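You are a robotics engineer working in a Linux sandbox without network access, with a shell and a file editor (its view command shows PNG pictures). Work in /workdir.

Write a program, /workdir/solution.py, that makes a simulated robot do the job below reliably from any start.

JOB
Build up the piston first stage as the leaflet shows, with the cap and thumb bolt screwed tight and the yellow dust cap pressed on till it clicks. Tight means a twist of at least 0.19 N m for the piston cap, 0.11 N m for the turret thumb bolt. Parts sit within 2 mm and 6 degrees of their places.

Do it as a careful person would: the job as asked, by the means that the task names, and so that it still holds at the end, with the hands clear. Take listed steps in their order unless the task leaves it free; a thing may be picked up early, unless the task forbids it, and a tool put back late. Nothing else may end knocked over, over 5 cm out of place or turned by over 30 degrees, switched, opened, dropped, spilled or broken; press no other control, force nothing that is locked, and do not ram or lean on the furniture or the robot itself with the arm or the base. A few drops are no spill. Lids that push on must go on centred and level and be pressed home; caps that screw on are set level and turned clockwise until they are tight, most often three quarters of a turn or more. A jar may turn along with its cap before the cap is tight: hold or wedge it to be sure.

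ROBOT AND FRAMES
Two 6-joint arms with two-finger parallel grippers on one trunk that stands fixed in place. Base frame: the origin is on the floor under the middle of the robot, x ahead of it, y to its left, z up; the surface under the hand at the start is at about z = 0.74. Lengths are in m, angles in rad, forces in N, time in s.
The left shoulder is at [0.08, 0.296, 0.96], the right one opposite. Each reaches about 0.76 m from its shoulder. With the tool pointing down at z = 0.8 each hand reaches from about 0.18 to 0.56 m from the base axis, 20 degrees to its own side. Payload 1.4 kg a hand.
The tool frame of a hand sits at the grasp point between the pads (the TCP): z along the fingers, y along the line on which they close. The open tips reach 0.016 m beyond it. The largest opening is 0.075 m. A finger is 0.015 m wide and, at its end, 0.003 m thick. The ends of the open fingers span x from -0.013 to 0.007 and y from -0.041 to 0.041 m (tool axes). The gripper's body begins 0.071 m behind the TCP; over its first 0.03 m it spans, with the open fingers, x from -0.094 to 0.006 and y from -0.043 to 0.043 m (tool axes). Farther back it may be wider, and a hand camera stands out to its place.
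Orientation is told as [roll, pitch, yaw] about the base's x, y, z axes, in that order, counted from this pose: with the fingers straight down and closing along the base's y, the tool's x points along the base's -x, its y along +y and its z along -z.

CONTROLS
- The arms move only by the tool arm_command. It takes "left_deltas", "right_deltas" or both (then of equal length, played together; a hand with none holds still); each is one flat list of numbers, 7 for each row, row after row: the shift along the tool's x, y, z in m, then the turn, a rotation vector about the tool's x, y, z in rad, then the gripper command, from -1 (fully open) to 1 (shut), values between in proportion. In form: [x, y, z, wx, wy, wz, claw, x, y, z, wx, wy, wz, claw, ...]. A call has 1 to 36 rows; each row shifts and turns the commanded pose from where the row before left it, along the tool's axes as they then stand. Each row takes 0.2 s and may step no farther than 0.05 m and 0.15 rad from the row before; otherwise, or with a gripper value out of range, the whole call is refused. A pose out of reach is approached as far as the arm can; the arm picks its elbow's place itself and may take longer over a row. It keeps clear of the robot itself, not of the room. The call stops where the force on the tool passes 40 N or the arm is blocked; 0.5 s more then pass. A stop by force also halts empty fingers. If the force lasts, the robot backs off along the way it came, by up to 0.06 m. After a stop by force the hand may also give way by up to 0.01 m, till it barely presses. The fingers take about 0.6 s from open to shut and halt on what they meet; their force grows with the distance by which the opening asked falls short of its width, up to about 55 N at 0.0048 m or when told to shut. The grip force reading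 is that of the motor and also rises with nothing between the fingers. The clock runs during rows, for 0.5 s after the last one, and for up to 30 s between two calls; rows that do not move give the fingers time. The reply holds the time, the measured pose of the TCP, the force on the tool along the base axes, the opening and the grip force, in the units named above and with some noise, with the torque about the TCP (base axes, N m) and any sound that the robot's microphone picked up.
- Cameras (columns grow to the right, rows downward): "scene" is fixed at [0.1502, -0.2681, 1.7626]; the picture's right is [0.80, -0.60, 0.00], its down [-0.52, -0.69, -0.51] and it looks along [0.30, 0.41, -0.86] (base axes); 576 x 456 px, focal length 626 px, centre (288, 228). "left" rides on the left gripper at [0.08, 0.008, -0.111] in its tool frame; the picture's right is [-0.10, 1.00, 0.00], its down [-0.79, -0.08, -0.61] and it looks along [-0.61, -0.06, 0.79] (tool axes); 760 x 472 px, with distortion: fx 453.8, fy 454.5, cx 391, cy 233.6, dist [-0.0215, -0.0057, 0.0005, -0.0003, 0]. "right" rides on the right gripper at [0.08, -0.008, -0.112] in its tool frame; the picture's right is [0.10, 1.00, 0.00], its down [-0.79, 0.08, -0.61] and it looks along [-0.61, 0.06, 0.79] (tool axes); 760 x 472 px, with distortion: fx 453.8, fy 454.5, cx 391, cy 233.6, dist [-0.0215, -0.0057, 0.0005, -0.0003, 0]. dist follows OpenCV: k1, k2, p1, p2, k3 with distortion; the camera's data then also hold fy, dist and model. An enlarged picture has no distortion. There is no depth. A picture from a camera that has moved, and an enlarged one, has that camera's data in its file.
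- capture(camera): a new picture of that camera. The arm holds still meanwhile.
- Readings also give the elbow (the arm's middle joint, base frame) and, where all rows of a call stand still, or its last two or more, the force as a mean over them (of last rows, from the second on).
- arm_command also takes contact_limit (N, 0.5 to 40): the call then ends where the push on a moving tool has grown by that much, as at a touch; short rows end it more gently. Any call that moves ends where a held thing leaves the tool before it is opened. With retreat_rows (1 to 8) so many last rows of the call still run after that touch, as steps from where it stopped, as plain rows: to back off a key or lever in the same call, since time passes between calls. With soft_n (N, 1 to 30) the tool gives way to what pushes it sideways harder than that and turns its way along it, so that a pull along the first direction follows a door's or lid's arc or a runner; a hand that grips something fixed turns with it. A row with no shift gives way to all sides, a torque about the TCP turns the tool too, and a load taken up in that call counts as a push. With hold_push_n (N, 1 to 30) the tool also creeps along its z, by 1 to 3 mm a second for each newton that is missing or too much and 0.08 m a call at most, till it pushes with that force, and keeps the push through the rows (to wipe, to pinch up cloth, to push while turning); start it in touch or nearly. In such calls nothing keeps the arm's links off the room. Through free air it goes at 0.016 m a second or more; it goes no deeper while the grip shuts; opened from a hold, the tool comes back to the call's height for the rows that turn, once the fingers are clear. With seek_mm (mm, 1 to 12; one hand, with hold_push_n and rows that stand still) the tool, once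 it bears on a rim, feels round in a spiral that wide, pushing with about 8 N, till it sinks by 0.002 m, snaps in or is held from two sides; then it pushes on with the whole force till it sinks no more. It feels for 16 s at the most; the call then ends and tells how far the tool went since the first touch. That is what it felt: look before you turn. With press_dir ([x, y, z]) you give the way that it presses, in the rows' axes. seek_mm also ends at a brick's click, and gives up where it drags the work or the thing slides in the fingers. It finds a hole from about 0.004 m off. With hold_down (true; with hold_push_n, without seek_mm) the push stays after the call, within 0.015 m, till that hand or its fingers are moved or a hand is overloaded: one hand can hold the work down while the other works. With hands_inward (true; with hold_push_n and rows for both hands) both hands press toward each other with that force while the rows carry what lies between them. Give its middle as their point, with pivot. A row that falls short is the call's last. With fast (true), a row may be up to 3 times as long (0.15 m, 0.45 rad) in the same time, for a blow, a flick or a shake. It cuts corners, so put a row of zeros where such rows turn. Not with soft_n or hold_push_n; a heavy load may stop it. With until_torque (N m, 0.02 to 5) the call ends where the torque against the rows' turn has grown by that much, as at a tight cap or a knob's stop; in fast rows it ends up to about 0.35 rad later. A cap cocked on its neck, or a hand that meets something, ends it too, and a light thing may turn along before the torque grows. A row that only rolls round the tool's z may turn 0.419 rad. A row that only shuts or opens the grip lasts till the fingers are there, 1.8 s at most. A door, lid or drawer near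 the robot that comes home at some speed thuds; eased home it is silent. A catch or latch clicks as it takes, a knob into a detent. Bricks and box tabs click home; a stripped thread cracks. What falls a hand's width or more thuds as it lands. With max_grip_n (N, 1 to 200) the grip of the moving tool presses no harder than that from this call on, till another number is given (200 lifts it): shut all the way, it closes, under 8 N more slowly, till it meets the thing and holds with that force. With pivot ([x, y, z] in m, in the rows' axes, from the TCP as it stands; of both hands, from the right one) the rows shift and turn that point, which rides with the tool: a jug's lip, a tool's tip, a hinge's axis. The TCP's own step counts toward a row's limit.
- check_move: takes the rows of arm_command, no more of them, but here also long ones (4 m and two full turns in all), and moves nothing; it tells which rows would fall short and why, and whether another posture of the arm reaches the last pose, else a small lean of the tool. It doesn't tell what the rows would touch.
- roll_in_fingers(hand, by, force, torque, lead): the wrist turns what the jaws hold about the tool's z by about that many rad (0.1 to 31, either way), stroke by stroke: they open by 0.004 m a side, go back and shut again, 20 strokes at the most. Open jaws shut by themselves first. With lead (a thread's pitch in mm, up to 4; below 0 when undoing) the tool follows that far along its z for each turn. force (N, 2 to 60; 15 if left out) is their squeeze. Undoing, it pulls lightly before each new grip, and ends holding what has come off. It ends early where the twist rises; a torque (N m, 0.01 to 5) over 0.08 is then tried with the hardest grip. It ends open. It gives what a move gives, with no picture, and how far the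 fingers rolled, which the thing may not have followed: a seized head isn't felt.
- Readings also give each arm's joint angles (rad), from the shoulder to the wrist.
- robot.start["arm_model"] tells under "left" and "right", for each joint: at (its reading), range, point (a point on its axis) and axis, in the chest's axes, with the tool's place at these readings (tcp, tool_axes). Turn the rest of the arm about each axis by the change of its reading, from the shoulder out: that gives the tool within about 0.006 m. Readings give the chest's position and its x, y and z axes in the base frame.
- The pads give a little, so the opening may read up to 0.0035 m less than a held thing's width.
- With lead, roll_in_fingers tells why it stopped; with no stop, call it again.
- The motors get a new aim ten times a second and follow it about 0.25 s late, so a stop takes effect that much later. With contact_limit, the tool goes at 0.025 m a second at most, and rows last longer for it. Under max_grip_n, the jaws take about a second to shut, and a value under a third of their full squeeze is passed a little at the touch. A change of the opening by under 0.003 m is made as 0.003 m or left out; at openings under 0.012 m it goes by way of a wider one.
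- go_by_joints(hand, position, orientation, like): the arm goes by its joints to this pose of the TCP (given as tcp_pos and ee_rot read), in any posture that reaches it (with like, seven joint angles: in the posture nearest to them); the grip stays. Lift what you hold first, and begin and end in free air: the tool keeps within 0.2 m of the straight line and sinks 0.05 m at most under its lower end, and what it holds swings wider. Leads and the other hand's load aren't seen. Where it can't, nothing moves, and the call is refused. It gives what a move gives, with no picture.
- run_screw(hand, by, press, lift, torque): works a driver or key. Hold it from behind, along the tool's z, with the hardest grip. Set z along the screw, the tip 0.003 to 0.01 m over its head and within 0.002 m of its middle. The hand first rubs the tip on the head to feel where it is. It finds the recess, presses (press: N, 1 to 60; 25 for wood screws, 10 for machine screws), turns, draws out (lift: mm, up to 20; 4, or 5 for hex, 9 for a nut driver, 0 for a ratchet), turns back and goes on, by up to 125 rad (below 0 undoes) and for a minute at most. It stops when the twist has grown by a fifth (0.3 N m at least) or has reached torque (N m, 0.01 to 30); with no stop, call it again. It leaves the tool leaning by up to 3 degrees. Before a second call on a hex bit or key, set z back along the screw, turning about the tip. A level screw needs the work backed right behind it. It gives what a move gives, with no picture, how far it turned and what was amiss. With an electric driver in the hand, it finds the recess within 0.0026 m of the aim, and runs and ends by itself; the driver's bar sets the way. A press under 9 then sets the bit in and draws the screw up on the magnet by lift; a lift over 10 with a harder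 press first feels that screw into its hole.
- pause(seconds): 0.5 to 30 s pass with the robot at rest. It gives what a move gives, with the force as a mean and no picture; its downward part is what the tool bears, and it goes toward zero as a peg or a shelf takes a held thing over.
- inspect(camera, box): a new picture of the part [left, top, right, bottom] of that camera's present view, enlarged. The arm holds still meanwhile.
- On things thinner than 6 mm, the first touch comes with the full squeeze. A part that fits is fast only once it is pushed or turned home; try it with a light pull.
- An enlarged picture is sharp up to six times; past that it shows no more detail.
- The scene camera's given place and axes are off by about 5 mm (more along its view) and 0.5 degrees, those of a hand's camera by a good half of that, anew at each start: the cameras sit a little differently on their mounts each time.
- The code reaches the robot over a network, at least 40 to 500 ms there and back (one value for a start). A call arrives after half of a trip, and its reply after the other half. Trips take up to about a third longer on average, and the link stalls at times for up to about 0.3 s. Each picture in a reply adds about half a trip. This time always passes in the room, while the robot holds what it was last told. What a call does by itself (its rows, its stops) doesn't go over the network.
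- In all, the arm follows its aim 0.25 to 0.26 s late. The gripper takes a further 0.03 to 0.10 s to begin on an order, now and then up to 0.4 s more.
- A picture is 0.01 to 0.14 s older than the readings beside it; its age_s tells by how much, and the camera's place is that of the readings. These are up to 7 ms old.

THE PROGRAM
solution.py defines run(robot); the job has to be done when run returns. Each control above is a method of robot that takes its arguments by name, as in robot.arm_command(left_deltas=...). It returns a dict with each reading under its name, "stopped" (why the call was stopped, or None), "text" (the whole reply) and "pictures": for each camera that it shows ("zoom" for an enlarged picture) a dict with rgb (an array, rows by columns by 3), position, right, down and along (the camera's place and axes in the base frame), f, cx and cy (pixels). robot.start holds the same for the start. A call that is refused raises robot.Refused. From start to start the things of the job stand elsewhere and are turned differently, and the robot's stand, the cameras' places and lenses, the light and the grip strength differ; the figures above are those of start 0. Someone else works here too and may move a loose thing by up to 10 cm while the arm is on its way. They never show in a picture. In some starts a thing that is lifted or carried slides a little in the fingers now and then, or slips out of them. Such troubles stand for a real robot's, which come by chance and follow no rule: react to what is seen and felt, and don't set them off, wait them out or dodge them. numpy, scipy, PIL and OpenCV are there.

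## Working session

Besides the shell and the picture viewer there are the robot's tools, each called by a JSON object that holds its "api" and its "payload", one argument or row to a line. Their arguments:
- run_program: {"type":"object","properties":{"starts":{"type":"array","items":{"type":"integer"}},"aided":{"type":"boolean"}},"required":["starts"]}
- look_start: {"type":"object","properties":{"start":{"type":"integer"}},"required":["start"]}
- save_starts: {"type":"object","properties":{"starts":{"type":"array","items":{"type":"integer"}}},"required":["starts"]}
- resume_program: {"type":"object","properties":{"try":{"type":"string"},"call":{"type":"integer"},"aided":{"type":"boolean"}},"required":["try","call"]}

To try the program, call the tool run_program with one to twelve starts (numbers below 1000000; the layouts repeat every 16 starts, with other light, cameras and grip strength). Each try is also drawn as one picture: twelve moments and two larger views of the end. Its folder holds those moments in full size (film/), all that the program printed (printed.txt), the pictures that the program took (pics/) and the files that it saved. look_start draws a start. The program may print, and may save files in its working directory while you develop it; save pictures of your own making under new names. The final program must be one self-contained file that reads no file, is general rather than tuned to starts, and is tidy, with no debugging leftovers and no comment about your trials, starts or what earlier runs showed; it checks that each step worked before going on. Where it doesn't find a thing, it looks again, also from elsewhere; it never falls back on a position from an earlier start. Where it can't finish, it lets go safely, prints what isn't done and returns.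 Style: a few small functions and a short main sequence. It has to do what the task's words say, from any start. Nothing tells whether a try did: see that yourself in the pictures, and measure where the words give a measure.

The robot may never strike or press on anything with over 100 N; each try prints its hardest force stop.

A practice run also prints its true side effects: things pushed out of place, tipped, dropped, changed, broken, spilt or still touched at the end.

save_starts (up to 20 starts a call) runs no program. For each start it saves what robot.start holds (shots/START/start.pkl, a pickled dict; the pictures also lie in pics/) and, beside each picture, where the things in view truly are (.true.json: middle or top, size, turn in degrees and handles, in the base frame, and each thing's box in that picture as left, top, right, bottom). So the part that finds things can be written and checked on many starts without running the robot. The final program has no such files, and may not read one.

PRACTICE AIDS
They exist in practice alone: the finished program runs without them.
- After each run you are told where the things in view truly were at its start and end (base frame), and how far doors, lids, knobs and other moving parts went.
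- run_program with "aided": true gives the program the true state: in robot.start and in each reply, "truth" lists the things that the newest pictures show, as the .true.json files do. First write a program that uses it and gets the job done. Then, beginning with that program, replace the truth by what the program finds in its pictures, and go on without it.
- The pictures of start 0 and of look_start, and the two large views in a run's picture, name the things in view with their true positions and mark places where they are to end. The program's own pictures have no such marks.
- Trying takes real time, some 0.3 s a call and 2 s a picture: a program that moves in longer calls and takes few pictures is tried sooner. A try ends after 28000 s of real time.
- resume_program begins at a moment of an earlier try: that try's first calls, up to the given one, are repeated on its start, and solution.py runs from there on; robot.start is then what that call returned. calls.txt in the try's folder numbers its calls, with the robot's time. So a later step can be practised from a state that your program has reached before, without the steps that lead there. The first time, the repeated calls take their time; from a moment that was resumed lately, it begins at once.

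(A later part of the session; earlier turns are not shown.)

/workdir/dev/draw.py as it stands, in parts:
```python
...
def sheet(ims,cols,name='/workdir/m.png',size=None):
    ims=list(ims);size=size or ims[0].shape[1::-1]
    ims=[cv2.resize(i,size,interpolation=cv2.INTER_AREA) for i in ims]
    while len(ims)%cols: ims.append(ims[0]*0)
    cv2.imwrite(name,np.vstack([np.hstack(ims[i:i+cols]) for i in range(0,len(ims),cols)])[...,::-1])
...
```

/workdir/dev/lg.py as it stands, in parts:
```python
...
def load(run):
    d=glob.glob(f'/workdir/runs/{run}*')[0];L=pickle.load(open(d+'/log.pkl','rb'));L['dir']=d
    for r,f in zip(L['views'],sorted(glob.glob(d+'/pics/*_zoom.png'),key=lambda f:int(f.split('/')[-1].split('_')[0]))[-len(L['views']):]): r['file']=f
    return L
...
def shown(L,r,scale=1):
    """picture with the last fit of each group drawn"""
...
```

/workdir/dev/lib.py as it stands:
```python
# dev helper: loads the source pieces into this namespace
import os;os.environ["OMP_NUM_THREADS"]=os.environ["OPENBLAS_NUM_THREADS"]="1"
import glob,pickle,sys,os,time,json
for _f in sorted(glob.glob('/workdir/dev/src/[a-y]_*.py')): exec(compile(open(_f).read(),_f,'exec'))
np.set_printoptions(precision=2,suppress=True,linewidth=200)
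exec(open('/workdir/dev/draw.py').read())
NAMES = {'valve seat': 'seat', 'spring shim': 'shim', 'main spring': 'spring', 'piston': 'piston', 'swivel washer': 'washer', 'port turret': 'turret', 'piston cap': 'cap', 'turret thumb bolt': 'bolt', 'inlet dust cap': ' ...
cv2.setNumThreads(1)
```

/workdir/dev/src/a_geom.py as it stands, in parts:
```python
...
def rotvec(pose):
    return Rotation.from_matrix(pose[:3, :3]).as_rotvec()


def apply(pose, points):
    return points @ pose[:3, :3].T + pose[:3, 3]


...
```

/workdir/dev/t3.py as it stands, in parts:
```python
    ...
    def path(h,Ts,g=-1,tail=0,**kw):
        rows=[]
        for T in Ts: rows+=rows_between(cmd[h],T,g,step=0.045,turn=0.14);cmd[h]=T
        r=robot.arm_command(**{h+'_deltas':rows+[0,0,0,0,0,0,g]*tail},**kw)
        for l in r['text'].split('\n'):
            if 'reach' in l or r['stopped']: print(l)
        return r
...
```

```bash
cd /workdir; cat runs/010_*/log.txt | grep -v files
```

```text
[28 48s] origin err [8.21 1.12 0.  ]
[28 48s] left [ -7.95   1.09  -1.88 -33.62  14.68 -30.14  -9.02   9.16   5.19   1.22  -2.46  -1.25  -0.71   0.05   1.06] 5
[28 48s] right [  2.63  -3.56   3.26 -10.65  -5.56 -59.82 -10.85   6.13  -0.31  -6.16   0.64  -0.13   4.51   0.18  -1.31] 5
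[106 135s] real 378.03 cpu 9.43
[28 57s] origin err [-2.81 -0.47  0.  ]
[28 57s] left [-16.15  12.39   1.52  12.29  21.09 -12.55 -13.84   5.39   3.11   0.45  -6.22   3.39  -0.02  -0.84   1.15] 5
[28 57s] right [  2.13   6.79  -3.55  22.46 -10.77  46.94 -11.2   -5.23  -2.31   3.48  -5.98   1.16   0.15   2.65  -0.5 ] 5
[113 242s] real 618.64 cpu 8.99
[28 44s] origin err [0.11 7.27 0.  ]
[28 44s] left [  1.68   5.26   5.68 -13.15 -26.21  31.18  -8.86   2.22  -0.2    0.18  -3.1    2.97  -3.67  10.2    0.22] 5
[28 44s] right [ 22.36 -12.76  35.71 -81.69 -35.31  -7.03 -19.77   3.29 -10.1   -5.91   7.23  -3.48  -8.59  13.24  -0.16] 5
[114 180s] real 499.33 cpu 8.88
[25 31s] Traceback (most recent call last):
  File "solution.py", line 720, in run
    (globals().get('experiment') or _real_run)(SPY)
    ~~~~~~~~~~~~~~~~~~~~~~~~~~~~~~~~~~~~~~~~~~^^^^^
  File "solution.py", line 728, in experiment
    cell = set_up(robot)
  File "solution.py", line 669, in set_up
    calibrate(cell, arm)
    ~~~~~~~~~^^^^^^^^^^^
  File "solution.py", line 651, in calibrate
    raise Trouble(f'the {arm.name} camera did not find the body')
<run_path>.Trouble: the left camera did not find the body

[25 31s] real 100.27 cpu 3.26
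[25 29s] Traceback (most recent call last):
  File "solution.py", line 720, in run
    (globals().get('experiment') or _real_run)(SPY)
    ~~~~~~~~~~~~~~~~~~~~~~~~~~~~~~~~~~~~~~~~~~^^^^^
  File "solution.py", line 728, in experiment
    cell = set_up(robot)
  File "solution.py", line 669, in set_up
    calibrate(cell, arm)
    ~~~~~~~~~^^^^^^^^^^^
  File "solution.py", line 651, in calibrate
    raise Trouble(f'the {arm.name} camera did not find the body')
<run_path>.Trouble: the left camera did not find the body

[25 29s] real 95.97 cpu 3.35
```

```bash
cd /workdir; cat > /tmp/a.py <<'E'
import sys;sys.path.insert(0,'/workdir/dev')
from lg import *
ims=[]
for r in ('010_start3','010_start4'):
    L=load(r);ims+=[shown(L,v) for v in L['views'][:6]]
sheet(ims,4,size=(456,283))
for r in ('010_start0','010_start10','010_start14'):
    L=load(r);print(r)
    print(' '.join('%s:%.2f'%(t[1][0][0]+str(t[1][2]),norm((t[3][:3,3]-t[2][:3,3]))*1000) for t in L['fine']))
    for t in L['fine']:
        if t[1][0]=='down': print('  down err',(t[3][:3,3]-t[2][:3,3])*1000,(t[5]-t[4])*1000)
    print('lags',L['fine'][-1][-1]*1000)
    E=[]
    for v in L['views']:
        if v['n']>L['marks'][2]:
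            w=v['fits'][-1]['things'][0][1];cam=inv(w)@v['fits'][-1]['cam'];d=v['pose0']@inv(cam)
            E.append(np.r_[(apply(d,.12*Z)-.12*Z)*1000,rotvec(d)*1000,v['fits'][-1]['score']])
    print(np.array(E))
E
python3 /tmp/a.py
```

```text
010_start0
f0:0.87 f1:2.15 f2:1.32 f0:2.59 f1:1.58 f2:1.75 d0:3.30 u0:7.37 f0:7.25 f1:2.09 f2:4.91 f0:1.15 f1:4.71 f2:2.56 d0:3.53 u0:8.66 f0:6.22 f1:4.47 f2:3.56 f0:2.99 f1:1.08 f2:1.23 d0:4.20 u0:1.91 f0:4.10 f1:5.68 f2:2.20 f0:2.06 f1:1.70 f2:2.30 d0:1.60 u0:2.58
  down err [-2.34  0.82 -2.18] [-1.13  3.52 -1.81 11.55  1.66 -0.11]
  down err [ 1.77 -0.2   3.05] [ 1.51 -3.12 -4.13 -0.85 -1.26 -0.55]
  down err [-1.37  2.36 -3.19] [ 1.83  4.29  1.53  5.97  2.75 -1.77]
  down err [-0.47  0.25  1.51] [-0.18  0.26 -8.06 12.22 -0.17 -3.18]
lags [[  0.8  -24.09 -13.69 -12.44  -2.92  -9.58]
 [  5.99  14.65   9.58   5.91   1.52   3.16]]
[[ 0.88  1.04  0.24 -1.05  0.74  3.1   0.65]
 [ 0.99  1.41  0.86  0.15 -0.73  3.79  0.65]
 [ 0.69  1.1  -0.5   1.91  1.71  3.21  0.62]
 [ 0.01 -0.43  0.02 -1.24  1.76  1.27  0.64]
 [-0.44 -1.06 -0.24  1.06  1.84 -0.55  0.64]
 [-0.5  -1.36 -0.63  0.34  2.29 -4.72  0.64]
 [ 0.87  1.46 -0.22  1.45  0.49  4.64  0.64]
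 [-0.4  -1.03  0.91  0.55 -1.06 -0.43  0.66]
 [-0.22 -1.15  0.83 -1.36 -0.93 -0.72  0.65]
 [ 0.58  0.94 -0.65  2.9  -0.36  2.31  0.63]
 [ 0.04 -0.55  0.2  -1.87  1.38 -1.7   0.65]
 [ 0.32 -0.36  0.49 -1.04  0.2   0.32  0.66]
 [ 0.99  1.41 -0.05  1.08  0.09  3.19  0.65]
 [ 0.78  1.5  -0.41  0.56  1.01  3.95  0.64]]
010_start10
f0:339.18 f1:339.18 f2:339.27 f0:341.10 f1:341.10 f2:341.13 d0:94.88 u0:95.24 f0:94.98 f1:93.73 f2:94.94 f0:96.09 f1:95.07 f2:95.11 d0:94.76 u0:94.53 f0:95.04 f1:94.99 f2:95.30 f0:95.06 f1:94.33 f2:94.39 d0:94.02 u0:95.56 f0:95.06 f1:95.47 f2:95.26 f0:95.00 f1:96.00 f2:94.66 d0:95.97 u0:96.27
  down err [-78.77  51.85  10.4 ] [ 287.84  -17.89  -66.36  210.57 -105.16  -42.86]
  down err [-81.01  48.99   4.  ] [ 291.67   -4.6   -59.07  209.68 -109.49  -33.71]
  down err [-80.51  48.39   3.95] [ 291.51   -6.9   -55.08  205.02 -110.21  -37.43]
  down err [-82.16  49.56   1.92] [ 293.39   -0.6   -54.43  203.17 -109.58  -39.68]
lags [[-23.   -36.     8.   -31.    -4.39  10.  ]
 [ 18.72  37.12  32.    34.    33.    30.  ]]
[[ 0.   -0.    0.    0.    0.    0.    0.  ]
 [ 0.    0.   -0.    0.    0.   -0.    0.  ]
 [ 1.81 -0.92  0.16  7.73  1.54 -7.42  0.58]
 [ 1.47 -0.94  0.31  8.35  0.49 -7.39  0.58]
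 [ 1.61 -0.96  0.37  7.45  1.78 -6.58  0.58]
 [ 1.72 -0.97  0.08  8.35  2.3  -7.04  0.59]
 [ 1.57 -0.83  0.56  7.59 -0.22 -5.44  0.58]
 [ 1.65 -0.77  0.3   7.75  1.21 -7.53  0.58]
 [ 1.14 -1.49 -0.28  5.51  3.87 -7.4   0.59]
 [ 1.62 -1.02  0.74  8.69 -1.01 -6.85  0.58]
 [ 1.58 -0.67 -0.09  8.39  1.47 -6.61  0.58]
 [ 1.55 -0.8   0.09  9.07  0.88 -7.79  0.58]
 [ 1.75 -0.63  0.47  8.01  0.34 -6.36  0.59]
 [ 1.49 -0.76  0.55  7.54  0.58 -5.48  0.58]]
010_start14
f0:342.24 f1:342.24 f2:342.24 f0:344.07 f1:343.98 f2:343.98 d0:99.18 u0:99.01 f0:99.32 f1:98.54 f2:99.05 f0:97.46 f1:98.16 f2:98.97 d0:99.29 u0:98.68 f0:100.28 f1:97.05 f2:98.49 f0:97.33 f1:97.52 f2:98.31 d0:187.85 u0:189.06 f0:189.27 f1:189.27 f2:189.26 f0:191.14 f1:191.13 f2:191.04 d0:94.92 u0:97.07
  down err [-86.6   47.59   8.43] [ 297.38  -49.35  -17.73  197.77 -121.76  -59.88]
  down err [-89.03  43.96   0.62] [ 299.16  -33.09   -8.99  196.78 -121.09  -39.63]
  down err [-173.65   71.63    1.7 ] [ 576.24   -0.83  -74.82  388.55 -171.77 -117.62]
  down err [-78.06  53.7    5.76] [ 299.07   -3.76  -64.16  203.81 -137.28  -55.81]
lags [[-23.   -36.     8.   -31.   -14.66  10.  ]
 [  8.15   0.    32.    34.    33.    30.  ]]
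[[ -0.    -0.     0.     0.    -0.     0.     0.  ]
 [ -0.     0.     0.    -0.    -0.     0.     0.  ]
 [  2.15  -5.18   0.18   3.98   3.5   -9.95   0.62]
 [  2.6   -4.99   0.65   4.31   3.61 -10.02   0.63]
 [  2.66  -4.98   0.27   3.78   5.01  -9.12   0.63]
 [  2.52  -5.2    0.04   4.49   5.32  -8.75   0.64]
 [  2.38  -5.01   0.45   4.9    4.66  -8.87   0.63]
 [  2.63  -4.65   0.26   5.65   5.09  -8.05   0.63]
 [  2.33  -5.04   0.07   5.38   4.85  -9.42   0.63]
 [  6.6   -6.01   0.93   7.63   0.31 -10.38   0.72]
 [  6.4   -5.95   0.78   7.58   1.09 -10.2    0.72]
 [  6.51  -5.93   0.68   6.65   2.63 -10.05   0.7 ]
 [  6.59  -5.75   1.08   6.81   2.51 -10.04   0.71]
 [  2.32  -5.5    0.02   5.39   6.25  -9.48   0.64]]
```

View /workdir/m.png

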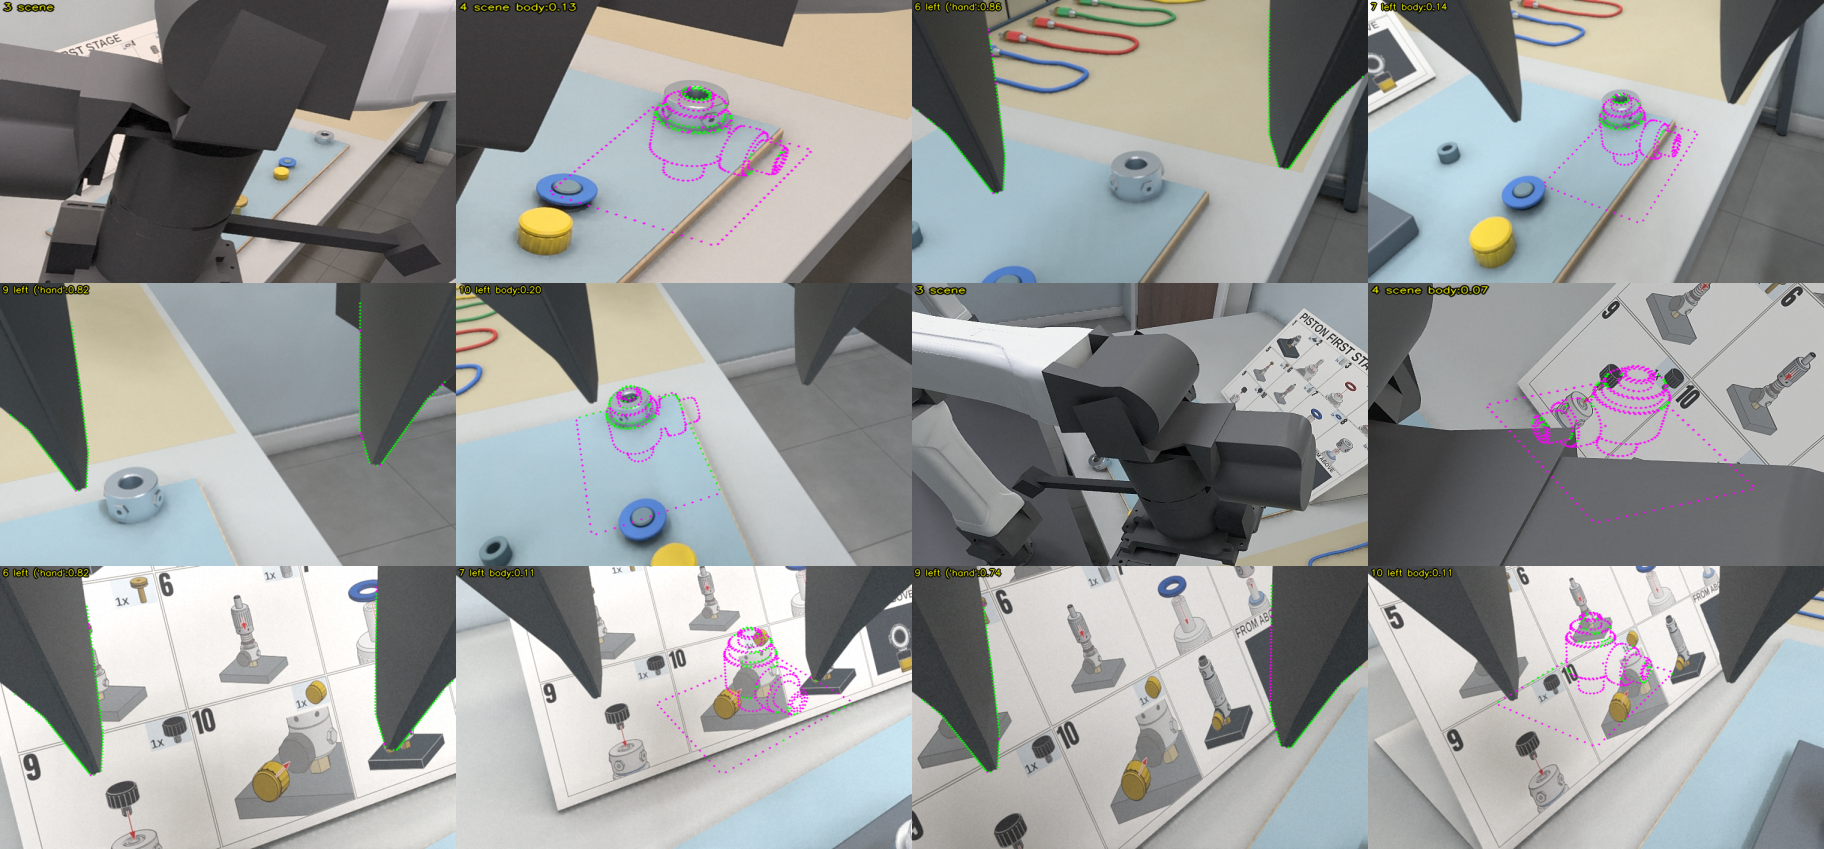

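```bash
cd /workdir; cat > /tmp/a.py <<'E'
import sys;sys.path.insert(0,'/workdir/dev')
from lg import *
np.set_printoptions(precision=1)
L=load('010_start14')
for c in L['calls'][L['marks'][2]-1:L['marks'][2]+12]:
    r=c['reply']
    if c['name']=='arm_command': print(c['n'],len(list(c['kw'].values())[0])//7,r['stopped'],r['right_tcp_pos'],r['right_joint angles'],[l[:330] for l in r['text'].split('\n') if not l.startswith(('left_','right_','chest','time_s','left j','right j'))])
L=load('010_start0');prev=None
for n,tag,T,P,qt,q,aim,lags in L['fine'][:22]:
    if prev: print(tag[0][0],tag[2],'want',(qt-prev[0])*1000,'daim',(aim-prev[1])*1000,'dq',(q-prev[0])*1000,'lag',(aim-q)*1000)
    prev=(q,aim)
print(q)
E
python3 /tmp/a.py
```

```text
57 31 None [0.0566, -0.025, 0.964] [1.587, 0.117, 0.0, 1.756, 1.201, 1.569, -0.023] ["right hand out of reach, approached as far as the arm can: row 1 (row 1: the arm would meet the robot's body; short by 0.028 m and 0.122 rad)"]
58 36 None [0.0566, -0.025, 0.964] [1.587, 0.117, 0.0, 1.756, 1.201, 1.569, -0.023] ["right hand out of reach, approached as far as the arm can: row 1 (row 1: the arm would meet the robot's body; short by 0.046 m and 0.105 rad)"]
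59 36 None [0.0566, -0.025, 0.964] [1.587, 0.117, 0.0, 1.756, 1.201, 1.569, -0.023] ["right hand out of reach, approached as far as the arm can: row 1 (row 1: the arm would meet the robot's body; short by 0.049 m and 0.105 rad)"]
60 36 None [0.0566, -0.025, 0.964] [1.587, 0.117, 0.0, 1.756, 1.201, 1.571, -0.023] ["right hand out of reach, approached as far as the arm can: row 1 (row 1: the arm would meet the robot's body; short by 0.048 m and 0.105 rad)"]
61 36 None [0.0567, -0.025, 0.9641] [1.587, 0.117, 0.0, 1.756, 1.201, 1.571, -0.023] ["right hand out of reach, approached as far as the arm can: row 1 (row 1: the arm would meet the robot's body; short by 0.048 m and 0.105 rad)"]
62 36 None [0.0567, -0.025, 0.9641] [1.587, 0.117, 0.0, 1.756, 1.201, 1.571, -0.023] ["right hand out of reach, approached as far as the arm can: row 1 (row 1: the arm would meet the robot's body; short by 0.049 m and 0.105 rad)"]
63 36 None [0.0567, -0.025, 0.9641] [1.587, 0.117, 0.0, 1.756, 1.201, 1.571, -0.023] ["right hand out of reach, approached as far as the arm can: row 1 (row 1: the arm would meet the robot's body; short by 0.047 m and 0.105 rad)"]
64 36 None [0.0567, -0.025, 0.9641] [1.587, 0.117, 0.0, 1.756, 1.201, 1.571, -0.023] ["right hand out of reach, approached as far as the arm can: row 1 (row 1: the arm would meet the robot's body; short by 0.049 m and 0.105 rad)"]
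65 36 None [0.0567, -0.025, 0.9641] [1.587, 0.117, 0.0, 1.754, 1.203, 1.571, -0.023] ["right hand out of reach, approached as far as the arm can: row 1 (row 1: the arm would meet the robot's body; short by 0.048 m and 0.105 rad)"]
67 36 None [0.0567, -0.025, 0.9642] [1.587, 0.117, 0.0, 1.754, 1.203, 1.573, -0.023] ["right hand out of reach, approached as far as the arm can: row 1 (row 1: the arm would meet the robot's body; short by 0.046 m and 0.105 rad)"]
68 36 None [0.0568, -0.025, 0.9642] [1.587, 0.117, 0.0, 1.754, 1.203, 1.573, -0.023] ["right hand out of reach, approached as far as the arm can: row 1 (row 1: the arm would meet the robot's body; short by 0.05 m and 0.105 rad)"]
f 1 want [ 2.5 -2.7  3.5 -1.5 -3.5  0.3] daim [ 4.5 -2.7  3.5 -1.5 -5.4  0. ] dq [ 0.9  0.2  5.6 -3.  -1.1 -0.4] lag [  3.6 -13.4   4.7  -5.    4.6  -4. ]
f 2 want [ 1.5 -2.9 -2.1  1.4 -2.4  0.7] daim [  1.5  -2.9 -26.2  21.2  -2.4  11. ] dq [  3.3   0.  -11.5  14.3  -0.8   3.6] lag [  1.8 -16.3 -10.    1.9   3.    3.4]
f 0 want [  1.5   3.2   4.7 -14.1   0.8  -4.6] daim [  1.5  37.4  19.4 -21.1   6.7 -12.5] dq [  0.3   2.8   5.2 -24.8   2.6  -4.1] lag [ 3.1 18.3  4.2  5.7  7.1 -5. ]
f 1 want [ 1.2  0.4 -0.4 10.7 -1.7 -0.6] daim [  1.2   0.  -14.7   6.9  -5.9  -0.6] dq [ 0.   2.1  3.1  2.9 -0.8 -0.7] lag [  4.3  16.2 -13.6   9.7   2.   -4.9]
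f 2 want [ 1.2 -1.7 -3.6  7.8 -1.   0.2] daim [  1.2 -34.2  -3.6   7.8  -1.    0. ] dq [ 0.7 -0.9 -9.8 10.8  0.7  1.2] lag [  4.8 -17.1  -7.3   6.6   0.4  -6. ]
d 0 want [  0.5   8.9  29.9 -36.5  -1.6  -1. ] daim [  0.4  44.3  41.4 -37.5  -1.6   0.2] dq [ -0.6  12.4  28.1 -25.    0.   -1.1] lag [ 5.8 14.7  6.  -5.9 -1.3 -4.8]
u 0 want [  1.1 -21.6 -47.5  56.2  -1.7   0.1] daim [  1.1 -53.5 -60.9  68.7  -1.7   0. ] dq [  2.2 -11.3 -41.7  53.9  -0.3  -0.1] lag [  4.7 -27.4 -13.1   8.9  -2.6  -4.7]
f 0 want [ -6.5 -12.   35.9 -37.5  -0.2   5.9] daim [-11.2 -12.   55.1 -52.2   0.   13.9] dq [ -5.6 -22.7  32.  -38.2   0.4   3.9] lag [ -0.9 -16.7   9.9  -5.2  -3.1   5.4]
f 1 want [-0.9 10.7  3.9  0.7 -0.6  2. ] daim [-0.9 42.2  3.9 14.7 -0.2  2. ] dq [-0.   3.5 13.8 -0.7 -0.1 -0.5] lag [-1.8 22.  -0.  10.3 -3.2  7.9]
f 2 want [-0.9  7.3 -9.9  1.4 -0.6  2.5] daim [ -0.9   7.3 -23.    1.4  -0.6   2.5] dq [  1.8  14.7 -10.8   9.9  -2.5   6.3] lag [ -4.5  14.6 -12.2   1.8  -1.3   4.1]
f 0 want [  4.3  -5.1  -4.8  -7.2  -7.8 -11.9] daim [ 13.5 -36.4  -4.8 -14.2  -7.8 -20.8] dq [  2.8   1.1 -16.5   0.1   0.1  -7.8] lag [  6.3 -22.9  -0.5 -12.5  -9.1  -8.9]
f 1 want [ 1.6 -6.2 11.7 -7.4 -7.8 -4.2] daim [ 1.6 -6.2 12.2 -7.4 -7.8 -4.2] dq [  2.5  -9.5   6.7 -11.6  -4.8  -3.1] lag [  5.3 -19.7   5.   -8.3 -12.1 -10.1]
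f 2 want [-1.   3.3  5.   4.2 -3.  -1.1] daim [-10.8  37.5   5.   14.4  -3.   -1.1] dq [-5.4  3.5  8.   2.2 -3.8 -3.2] lag [ -0.1  14.3   2.    3.9 -11.3  -7.9]
d 0 want [  4.4   9.5  20.6 -31.5   0.8   2.1] daim [  9.8   9.5  20.6 -43.7  19.   14.1] dq [  5.9   6.4  16.5 -32.3  -0.5   1.6] lag [ 3.8 17.5  6.2 -7.5  8.2  4.6]
u 0 want [ -1.5 -15.1 -45.2  68.7   1.3   0.5] daim [ -5.4 -52.2 -51.8  80.    1.3   0.5] dq [ -2.3 -12.8 -24.3  61.3   2.6   0.5] lag [  0.7 -21.9 -21.4  11.2   6.9   4.7]
f 0 want [ -4.4  11.   -3.  -21.6   7.9   5.1] daim [ -4.4  50.4  -3.  -40.3   7.9   5.1] dq [ -2.7   7.2 -12.4 -23.4   0.9  -0.2] lag [ -1.1  21.2 -11.9  -5.7  13.9  10. ]
f 1 want [-1.7  3.8  9.5  1.8  7.1  5.3] daim [-1.7  3.8 27.5 18.7  7.1  5.3] dq [-1.1  6.5 15.6  4.1 11.7  8.5] lag [-1.7 18.5  0.   9.   9.3  6.8]
f 2 want [-0.6 -2.7 -6.1 -2.3 -4.6 -3.2] daim [ -0.6 -43.1 -18.1 -16.9 -25.3 -17.9] dq [-0.2 -7.9 -7.3 -4.7 -6.2 -3.2] lag [ -2.1 -16.7 -10.7  -3.3  -9.7  -8. ]
f 0 want [-1.5 -1.1 10.7  0.5 -2.6  0.6] daim [-1.5 -1.1 21.5 12.7 -2.6 15.4] dq [-0.3  0.4 -0.4  6.2 -4.3  2.8] lag [ -3.3 -18.2  11.2   3.3  -8.    4.7]
f 1 want [-1.2 -1.6 11.1 -5.7  1.7 -2.2] daim [ -1.2  -1.6  11.1 -12.2  19.  -14.8] dq [-0.5 -1.9 12.  -3.2  2.8 -4. ] lag [ -4.  -17.9  10.3  -5.7   8.2  -6.1]
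f 2 want [-0.7  0.4 -0.9 -2.5 -1.1  1.8] daim [ -0.7   0.  -21.9  -2.5 -17.3  12.6] dq [-2.  -2.1  4.5 -5.  -2.5  3.2] lag [ -2.7 -15.7 -16.1  -3.2  -6.6   3.3]
[-0.5  0.7  1.3  0.6  0.1  0.2]
```

```bash
cd /workdir; ls; ls dev dev/src runs; wc -l dev/src/*.py
```

```text
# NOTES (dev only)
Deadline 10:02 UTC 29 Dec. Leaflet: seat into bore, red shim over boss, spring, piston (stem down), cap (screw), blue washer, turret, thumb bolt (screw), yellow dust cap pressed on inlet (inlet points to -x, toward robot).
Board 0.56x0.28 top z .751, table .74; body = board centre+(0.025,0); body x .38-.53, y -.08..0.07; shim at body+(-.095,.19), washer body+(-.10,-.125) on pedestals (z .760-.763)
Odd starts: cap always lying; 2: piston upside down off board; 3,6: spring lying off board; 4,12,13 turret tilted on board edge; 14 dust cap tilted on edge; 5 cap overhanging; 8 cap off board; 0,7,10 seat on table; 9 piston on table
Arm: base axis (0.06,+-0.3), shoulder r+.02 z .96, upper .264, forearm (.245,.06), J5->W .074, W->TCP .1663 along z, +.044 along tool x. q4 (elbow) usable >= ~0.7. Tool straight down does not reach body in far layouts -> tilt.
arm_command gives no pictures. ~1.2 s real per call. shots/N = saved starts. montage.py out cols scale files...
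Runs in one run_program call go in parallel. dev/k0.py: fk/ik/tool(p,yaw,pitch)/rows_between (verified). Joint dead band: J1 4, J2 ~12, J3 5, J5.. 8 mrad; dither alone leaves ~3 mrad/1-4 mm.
Start 10: left hand stayed 115 mm above command while next to the right hand (cause not shown; maybe self-collision avoidance + command reset).
all_scene.png
dev
kin.py
m.png
m10.png
m2.png
montage.py
pics
runs
shots
solution.py
start0
dev:
ba.py
ba2.py
build.sh
cal1.py
cal2.pkl
cal2.py
draw.py
e1.py
fing.py
harness.py
k0.py
kerr.py
lg.py
lib.py
meas.py
src
t1.py
t2.py
t3.py
t4.py
v0.py

dev/src:
a_geom.py
b_shapes.py
c_vision.py
d_arm.py
e_cell.py

runs:
002_start2
003_start2
004_start2
005_start10
005_start2
005_start3
006_start0
006_start18
006_start2
006_start5
007_start2
007_start5
008_start0
008_start1
008_start10
008_start2
008_start3
008_start4
008_start5
008_start6
009_start2
010_start0
010_start10
010_start14
010_start3
010_start4
  187 dev/src/a_geom.py
   36 dev/src/b_shapes.py
  144 dev/src/c_vision.py
  165 dev/src/d_arm.py
  140 dev/src/e_cell.py
  672 total
```

```bash
cd /workdir; cat dev/src/a_geom.py dev/src/b_shapes.py
```

```text
"""Builds up the piston first stage: seat, shim, spring, piston, cap, washer, turret, thumb bolt, dust cap.

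Poses are 4 x 4 matrices in the site frame: its origin lies on the job board under the body's axis, the inlet
points along -x. Things are found by fitting the outlines of their known shapes to the edges in a picture.
"""
from dataclasses import dataclass

import cv2
import numpy as np
from numpy.linalg import inv, norm
from scipy.optimize import least_squares
from scipy.spatial.transform import Rotation

MM, DEG = 0.001, np.pi / 180
X, Y, Z = np.eye(3)


class Trouble(Exception):
    """A step did not work."""


# ---------------------------------------------------------------- geometry

def rot(vector):
    return cv2.Rodrigues(np.array(vector, float))[0]


def frame(axes=np.eye(3), origin=(0, 0, 0)):
    pose = np.eye(4)
    pose[:3, :3], pose[:3, 3] = axes, origin
    return pose


def shift(vector):
    return frame(origin=vector)


def turn(vector, about=(0, 0, 0)):
    return frame(rot(vector), about - rot(vector) @ about)


def rotvec(pose):
    return Rotation.from_matrix(pose[:3, :3]).as_rotvec()


def apply(pose, points):
    return points @ pose[:3, :3].T + pose[:3, 3]


def unit(vectors):
    return vectors / (norm(vectors, axis=-1, keepdims=True) + 1e-12)


def swing(start, end):
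    """The shortest turn that takes one direction into another."""
    axis = np.cross(start, end)
    return unit(axis) * np.arctan2(norm(axis), start @ end)


def polyline(corners, step, weight):
    """Outline points along a chain of corners: place, direction and weight of each."""
    rows = []
    for a, b in zip(corners, corners[1:]):
        count = max(1, int(norm(b - a) / step))
        share = (np.arange(count)[:, None] + 0.5) / count
        rows.append(np.c_[a + share * (b - a), np.tile([*unit(b - a), weight], (count, 1))])
    return np.vstack(rows)


# ---------------------------------------------------------------- solids

class Section:
    """The signed distance to a polygon that is given in mm."""

    def __init__(self, corners, cell):
        corners = np.array(corners, float)
        self.cell, self.low, self.high = cell * MM, (corners.min(0) - 6) * MM, (corners.max(0) + 6) * MM
        filled = np.zeros(((self.high - self.low) / self.cell + 2).astype(int)[::-1], np.uint8)
        cv2.fillPoly(filled, [np.round((corners * MM - self.low) / self.cell).astype(np.int32)], 1)
        outer, inner = (cv2.distanceTransform(mask, cv2.DIST_L2, 5) for mask in (1 - filled, filled))
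        self.grid = (outer - inner + filled) * self.cell

    def distance(self, u, v):
        near_u, near_v = np.clip(u, self.low[0], self.high[0]), np.clip(v, self.low[1], self.high[1])
        column, row = ((w - low) / self.cell + 0.5 for w, low in zip((near_u, near_v), self.low))
        return self.grid[row.astype(int), column.astype(int)] + np.hypot(u - near_u, v - near_v)


class Turned:
    """A solid of revolution. Its section runs anticlockwise as (radius, height, how plainly that rim shows)."""

    def __init__(self, *corners):
        table = np.array([(*corner, 1)[:3] for corner in corners], float)
        self.corners, self.weights = table[:, :2] * MM, table[:, 2]
        self.radius, self.height = self.corners.max(0)
        self.section = Section(np.c_[np.where(table[:, 0] > 0, table[:, 0], -3), table[:, 1]], 0.1)

    def distance(self, points):
        return self.section.distance(np.hypot(points[..., 0], points[..., 1]), points[..., 2])

    def outline(self, eye, step):
        rows, sides = [], np.roll(self.corners, -1, 0) - self.corners
        for k, ((r, z), (dr, dz)) in enumerate(zip(self.corners, sides)):
            if r == 0:
                continue
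            angle = np.linspace(0, 2 * np.pi, max(10, int(2 * np.pi * r / step)), endpoint=False)
            c, s, zero = np.cos(angle), np.sin(angle), 0 * angle
            before, after = (b * (eye[0] * c + eye[1] * s - r) > a * (eye[2] - z) for a, b in sides[[k - 1, k]])
            convex = sides[k - 1, 0] * dz > sides[k - 1, 1] * dr
            weight = np.where(before & after, self.weights[k], (before != after) & convex)
            rows.append(np.c_[r * c, r * s, z + zero, -s, c, zero, weight])
            grazing = (r + dr / dz * (eye[2] - z)) / np.hypot(*eye[:2]) if dz > 1.4 * MM else 1
            if abs(grazing) < 1:
                for a in np.arctan2(eye[1], eye[0]) + np.arccos(grazing) * np.array([1, -1]):
                    rows.append(polyline(np.array([[r, 0, z], [r + dr, 0, z + dz]]) @ rot(a * Z).T, step, 1))
        return np.vstack(rows)


class Block:
    """A box between two corners that are given in mm; its outline is the rim of its top."""

    def __init__(self, low, high, weight=0):
        self.low, self.high, self.weight = np.array(low) * MM, np.array(high) * MM, weight

    def distance(self, points):
        beyond = np.maximum(self.low - points, points - self.high)
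        return norm(np.maximum(beyond, 0), axis=-1) + np.minimum(beyond.max(-1), 0)

    def outline(self, eye, step):
        (x0, y0, _), (x1, y1, z) = self.low, self.high
        corners = np.array([[x0, y0, z], [x1, y0, z], [x1, y1, z], [x0, y1, z], [x0, y0, z]])
        return polyline(corners, 2 * step, self.weight)


class Gripper:
    """A hand in its tool frame: two flat fingers, and balls for the palm, the wrist and the camera."""

    SIDE = np.array([(7, 16), (-4, 16), (-25, -15), (-38, -30), (-54, -39), (-94, -44), (-94, -58), (14, -58),
                     (8, -12)])
    SECTION = Section(SIDE, 0.5)
    EDGE = np.array([(-26.7, 0, -13.7), (-5.7, 0, 14.3), (5.8, 0, 14.6), (7, 2.3, 14), (8, 6.6, -14.2),
                     (10.5, 14.2, -39.4)]) * MM
    BALLS = np.array([(-68, 22, -85, 28), (-68, -22, -85, 28), (-16, 22, -85, 28), (-16, -22, -85, 28),
                      (-44, 0, -130, 40), (-44, 0, -180, 42), (-44, 0, -235, 45), (40, 0, -135, 18),
                      (91, 0, -125, 17)]) * MM

    def __init__(self, gap):
        self.gap = gap

    @staticmethod
    def thickness(z):
        return np.interp(z, [-58 * MM, -12 * MM, 16 * MM], [22 * MM, 7.5 * MM, 3 * MM])

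    def distance(self, points):
        x, y, z = np.moveaxis(points, -1, 0)
        across = np.abs(y) - self.gap / 2
        fingers = np.maximum(self.SECTION.distance(x, z), np.maximum(-across, across - self.thickness(z)))
        return np.min([fingers] + [norm(points - ball[:3], axis=-1) - ball[3] for ball in self.BALLS], axis=0)

    def outline(self, eye, step):
        return np.vstack([polyline((self.EDGE + self.gap / 2 * Y) * [1, side, 1], step, 1) for side in (1, -1)])

    def probes(self):
        """Balls (x, y, z, radius) that stand for the hand where its room is checked."""
        rim = np.insert(np.vstack([self.SIDE, self.SIDE[:1], [(-30, -45)]]), 1, 0, axis=1) * MM
        x, _, z = np.vstack([rim, polyline(rim, 8 * MM, 0)[:, :3]]).T
        faces = [np.c_[x, side * (self.gap / 2 + depth), z, 0 * x]
                 for side in (1, -1) for depth in (0 * z, self.thickness(z))]
        return np.vstack(faces + [self.BALLS])


@dataclass(eq=False)
class Thing:
    """A solid at a pose."""
    solid: object
    pose: np.ndarray

    def distance(self, points):
        return self.solid.distance(apply(inv(self.pose), points))


def ring(outer, inner, height, bevel, inner_bevel):
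    return Turned((inner + inner_bevel, 0), (outer - bevel, 0, 0), (outer, bevel), (outer, height - bevel),
                  (outer - bevel, height), (inner + inner_bevel, height), (inner, height - inner_bevel),
                  (inner, inner_bevel))


# ---------------------------------------------------------------- the things of the job

SHAPES = {
    'seat': Turned((0, 0), (5.2, 0), (6, .8), (6, 15.2), (5.2, 16), (0, 16)),
    'shim': ring(14.4, 9.4, 3, .5, .3),
    'spring': Turned((10.5, .5, 0), (11.8, 0, 0), (13.1, .5, 0), (13.6, 1.8, 0), (13.6, 26.2, 0), (13.1, 27.5, 0),
                     (11.8, 28, 0), (10.5, 27.5, 0), (10, 26.2, 0), (10, 1.8, 0)),
    'piston': Turned((0, 0), (4.8, 0), (5.8, 1), (5.8, 30.5, .3), (8.5, 33.5), (8.5, 36), (15.5, 36, .5), (16.25, 36.7),
                     (16.25, 39), (16.25, 42), (16.25, 44.2), (15.4, 45), (2.8, 45), (2.8, 40, 0), (0, 40)),
    'cap': Turned((17.5, 0), (20.2, 0), (21, .8), (21, 15, 0), (21.3, 17, 0), (21.3, 50, 0), (21, 52, 0), (21, 55),
                  (19, 57), (7.5, 57, .5), (7.5, 81.2), (6.7, 82), (4.5, 82), (4.5, 70, 0), (0, 70), (0, 50),
                  (17, 50, 0), (17, .5, 0)),
    'washer': ring(17, 8.3, 3, .5, .6),
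    'turret': ring(18.5, 8.25, 22, .8, .8),
    'bolt': Turned((0, 0), (3.2, 0, .5), (3.9, .8, .5), (3.9, 11, .3), (12, 11, .3), (12.9, 12, .3), (12.9, 23.5, 0),
                   (11.5, 25), (0, 25)),
    'dust': Turned((11.8, 0), (14.2, 0), (14.2, 15.5, .5), (14.2, 16.8), (14.2, 18.7), (12.9, 20), (0, 20), (0, 16),
                   (11.8, 16, 0)),
    'body': Turned((0, 19), (11, 19, 0), (11, 34.6, 0), (14, 34.6, 0), (20.45, 39.2), (20.45, 67.2), (20.05, 68.1),
                   (16.55, 69.3, .7), (16.6, 77.25), (16.05, 78), (8.95, 77.8, .3), (9, 84.95, .6), (8.2, 86, .7),
                   (7, 86), (6.45, 85), (6.45, 50, 0), (0, 50)),
    'inlet': Turned((0, 18), (8.6, 18, 0), (9.15, 25, 0), (15.65, 25, 0), (16.45, 27.5, 0), (16.65, 34.9, 0),
                    (15.55, 38.5, .7), (10.5, 39.35), (10.4, 50.35, 0), (9.25, 52.7, .5), (6.85, 52.7), (4.8, 52.25),
                    (0, 52.25)),
}
INLET = frame(rot(-90 * DEG * Y), 50.7 * MM * Z)
PLATE = Thing(Block((-49.6, -64.7, 0), (49.6, 64.7, 19.1), 0.5), frame())
BOARD = Thing(Block((-165, -280, -11), (115, 280, 0), 0.3), frame())
TABLE = Thing(Block((-900, -900, -200), (900, 900, -11)), frame())
LEAFLET = Thing(Block((0, -320, -50), (200, 320, 310)), frame(rot(24 * DEG * Y), (0.136, 0, -0.011)))
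BODY = [Thing(SHAPES['body'], frame()), Thing(SHAPES['inlet'], INLET), PLATE]


FIXTURES = []
```

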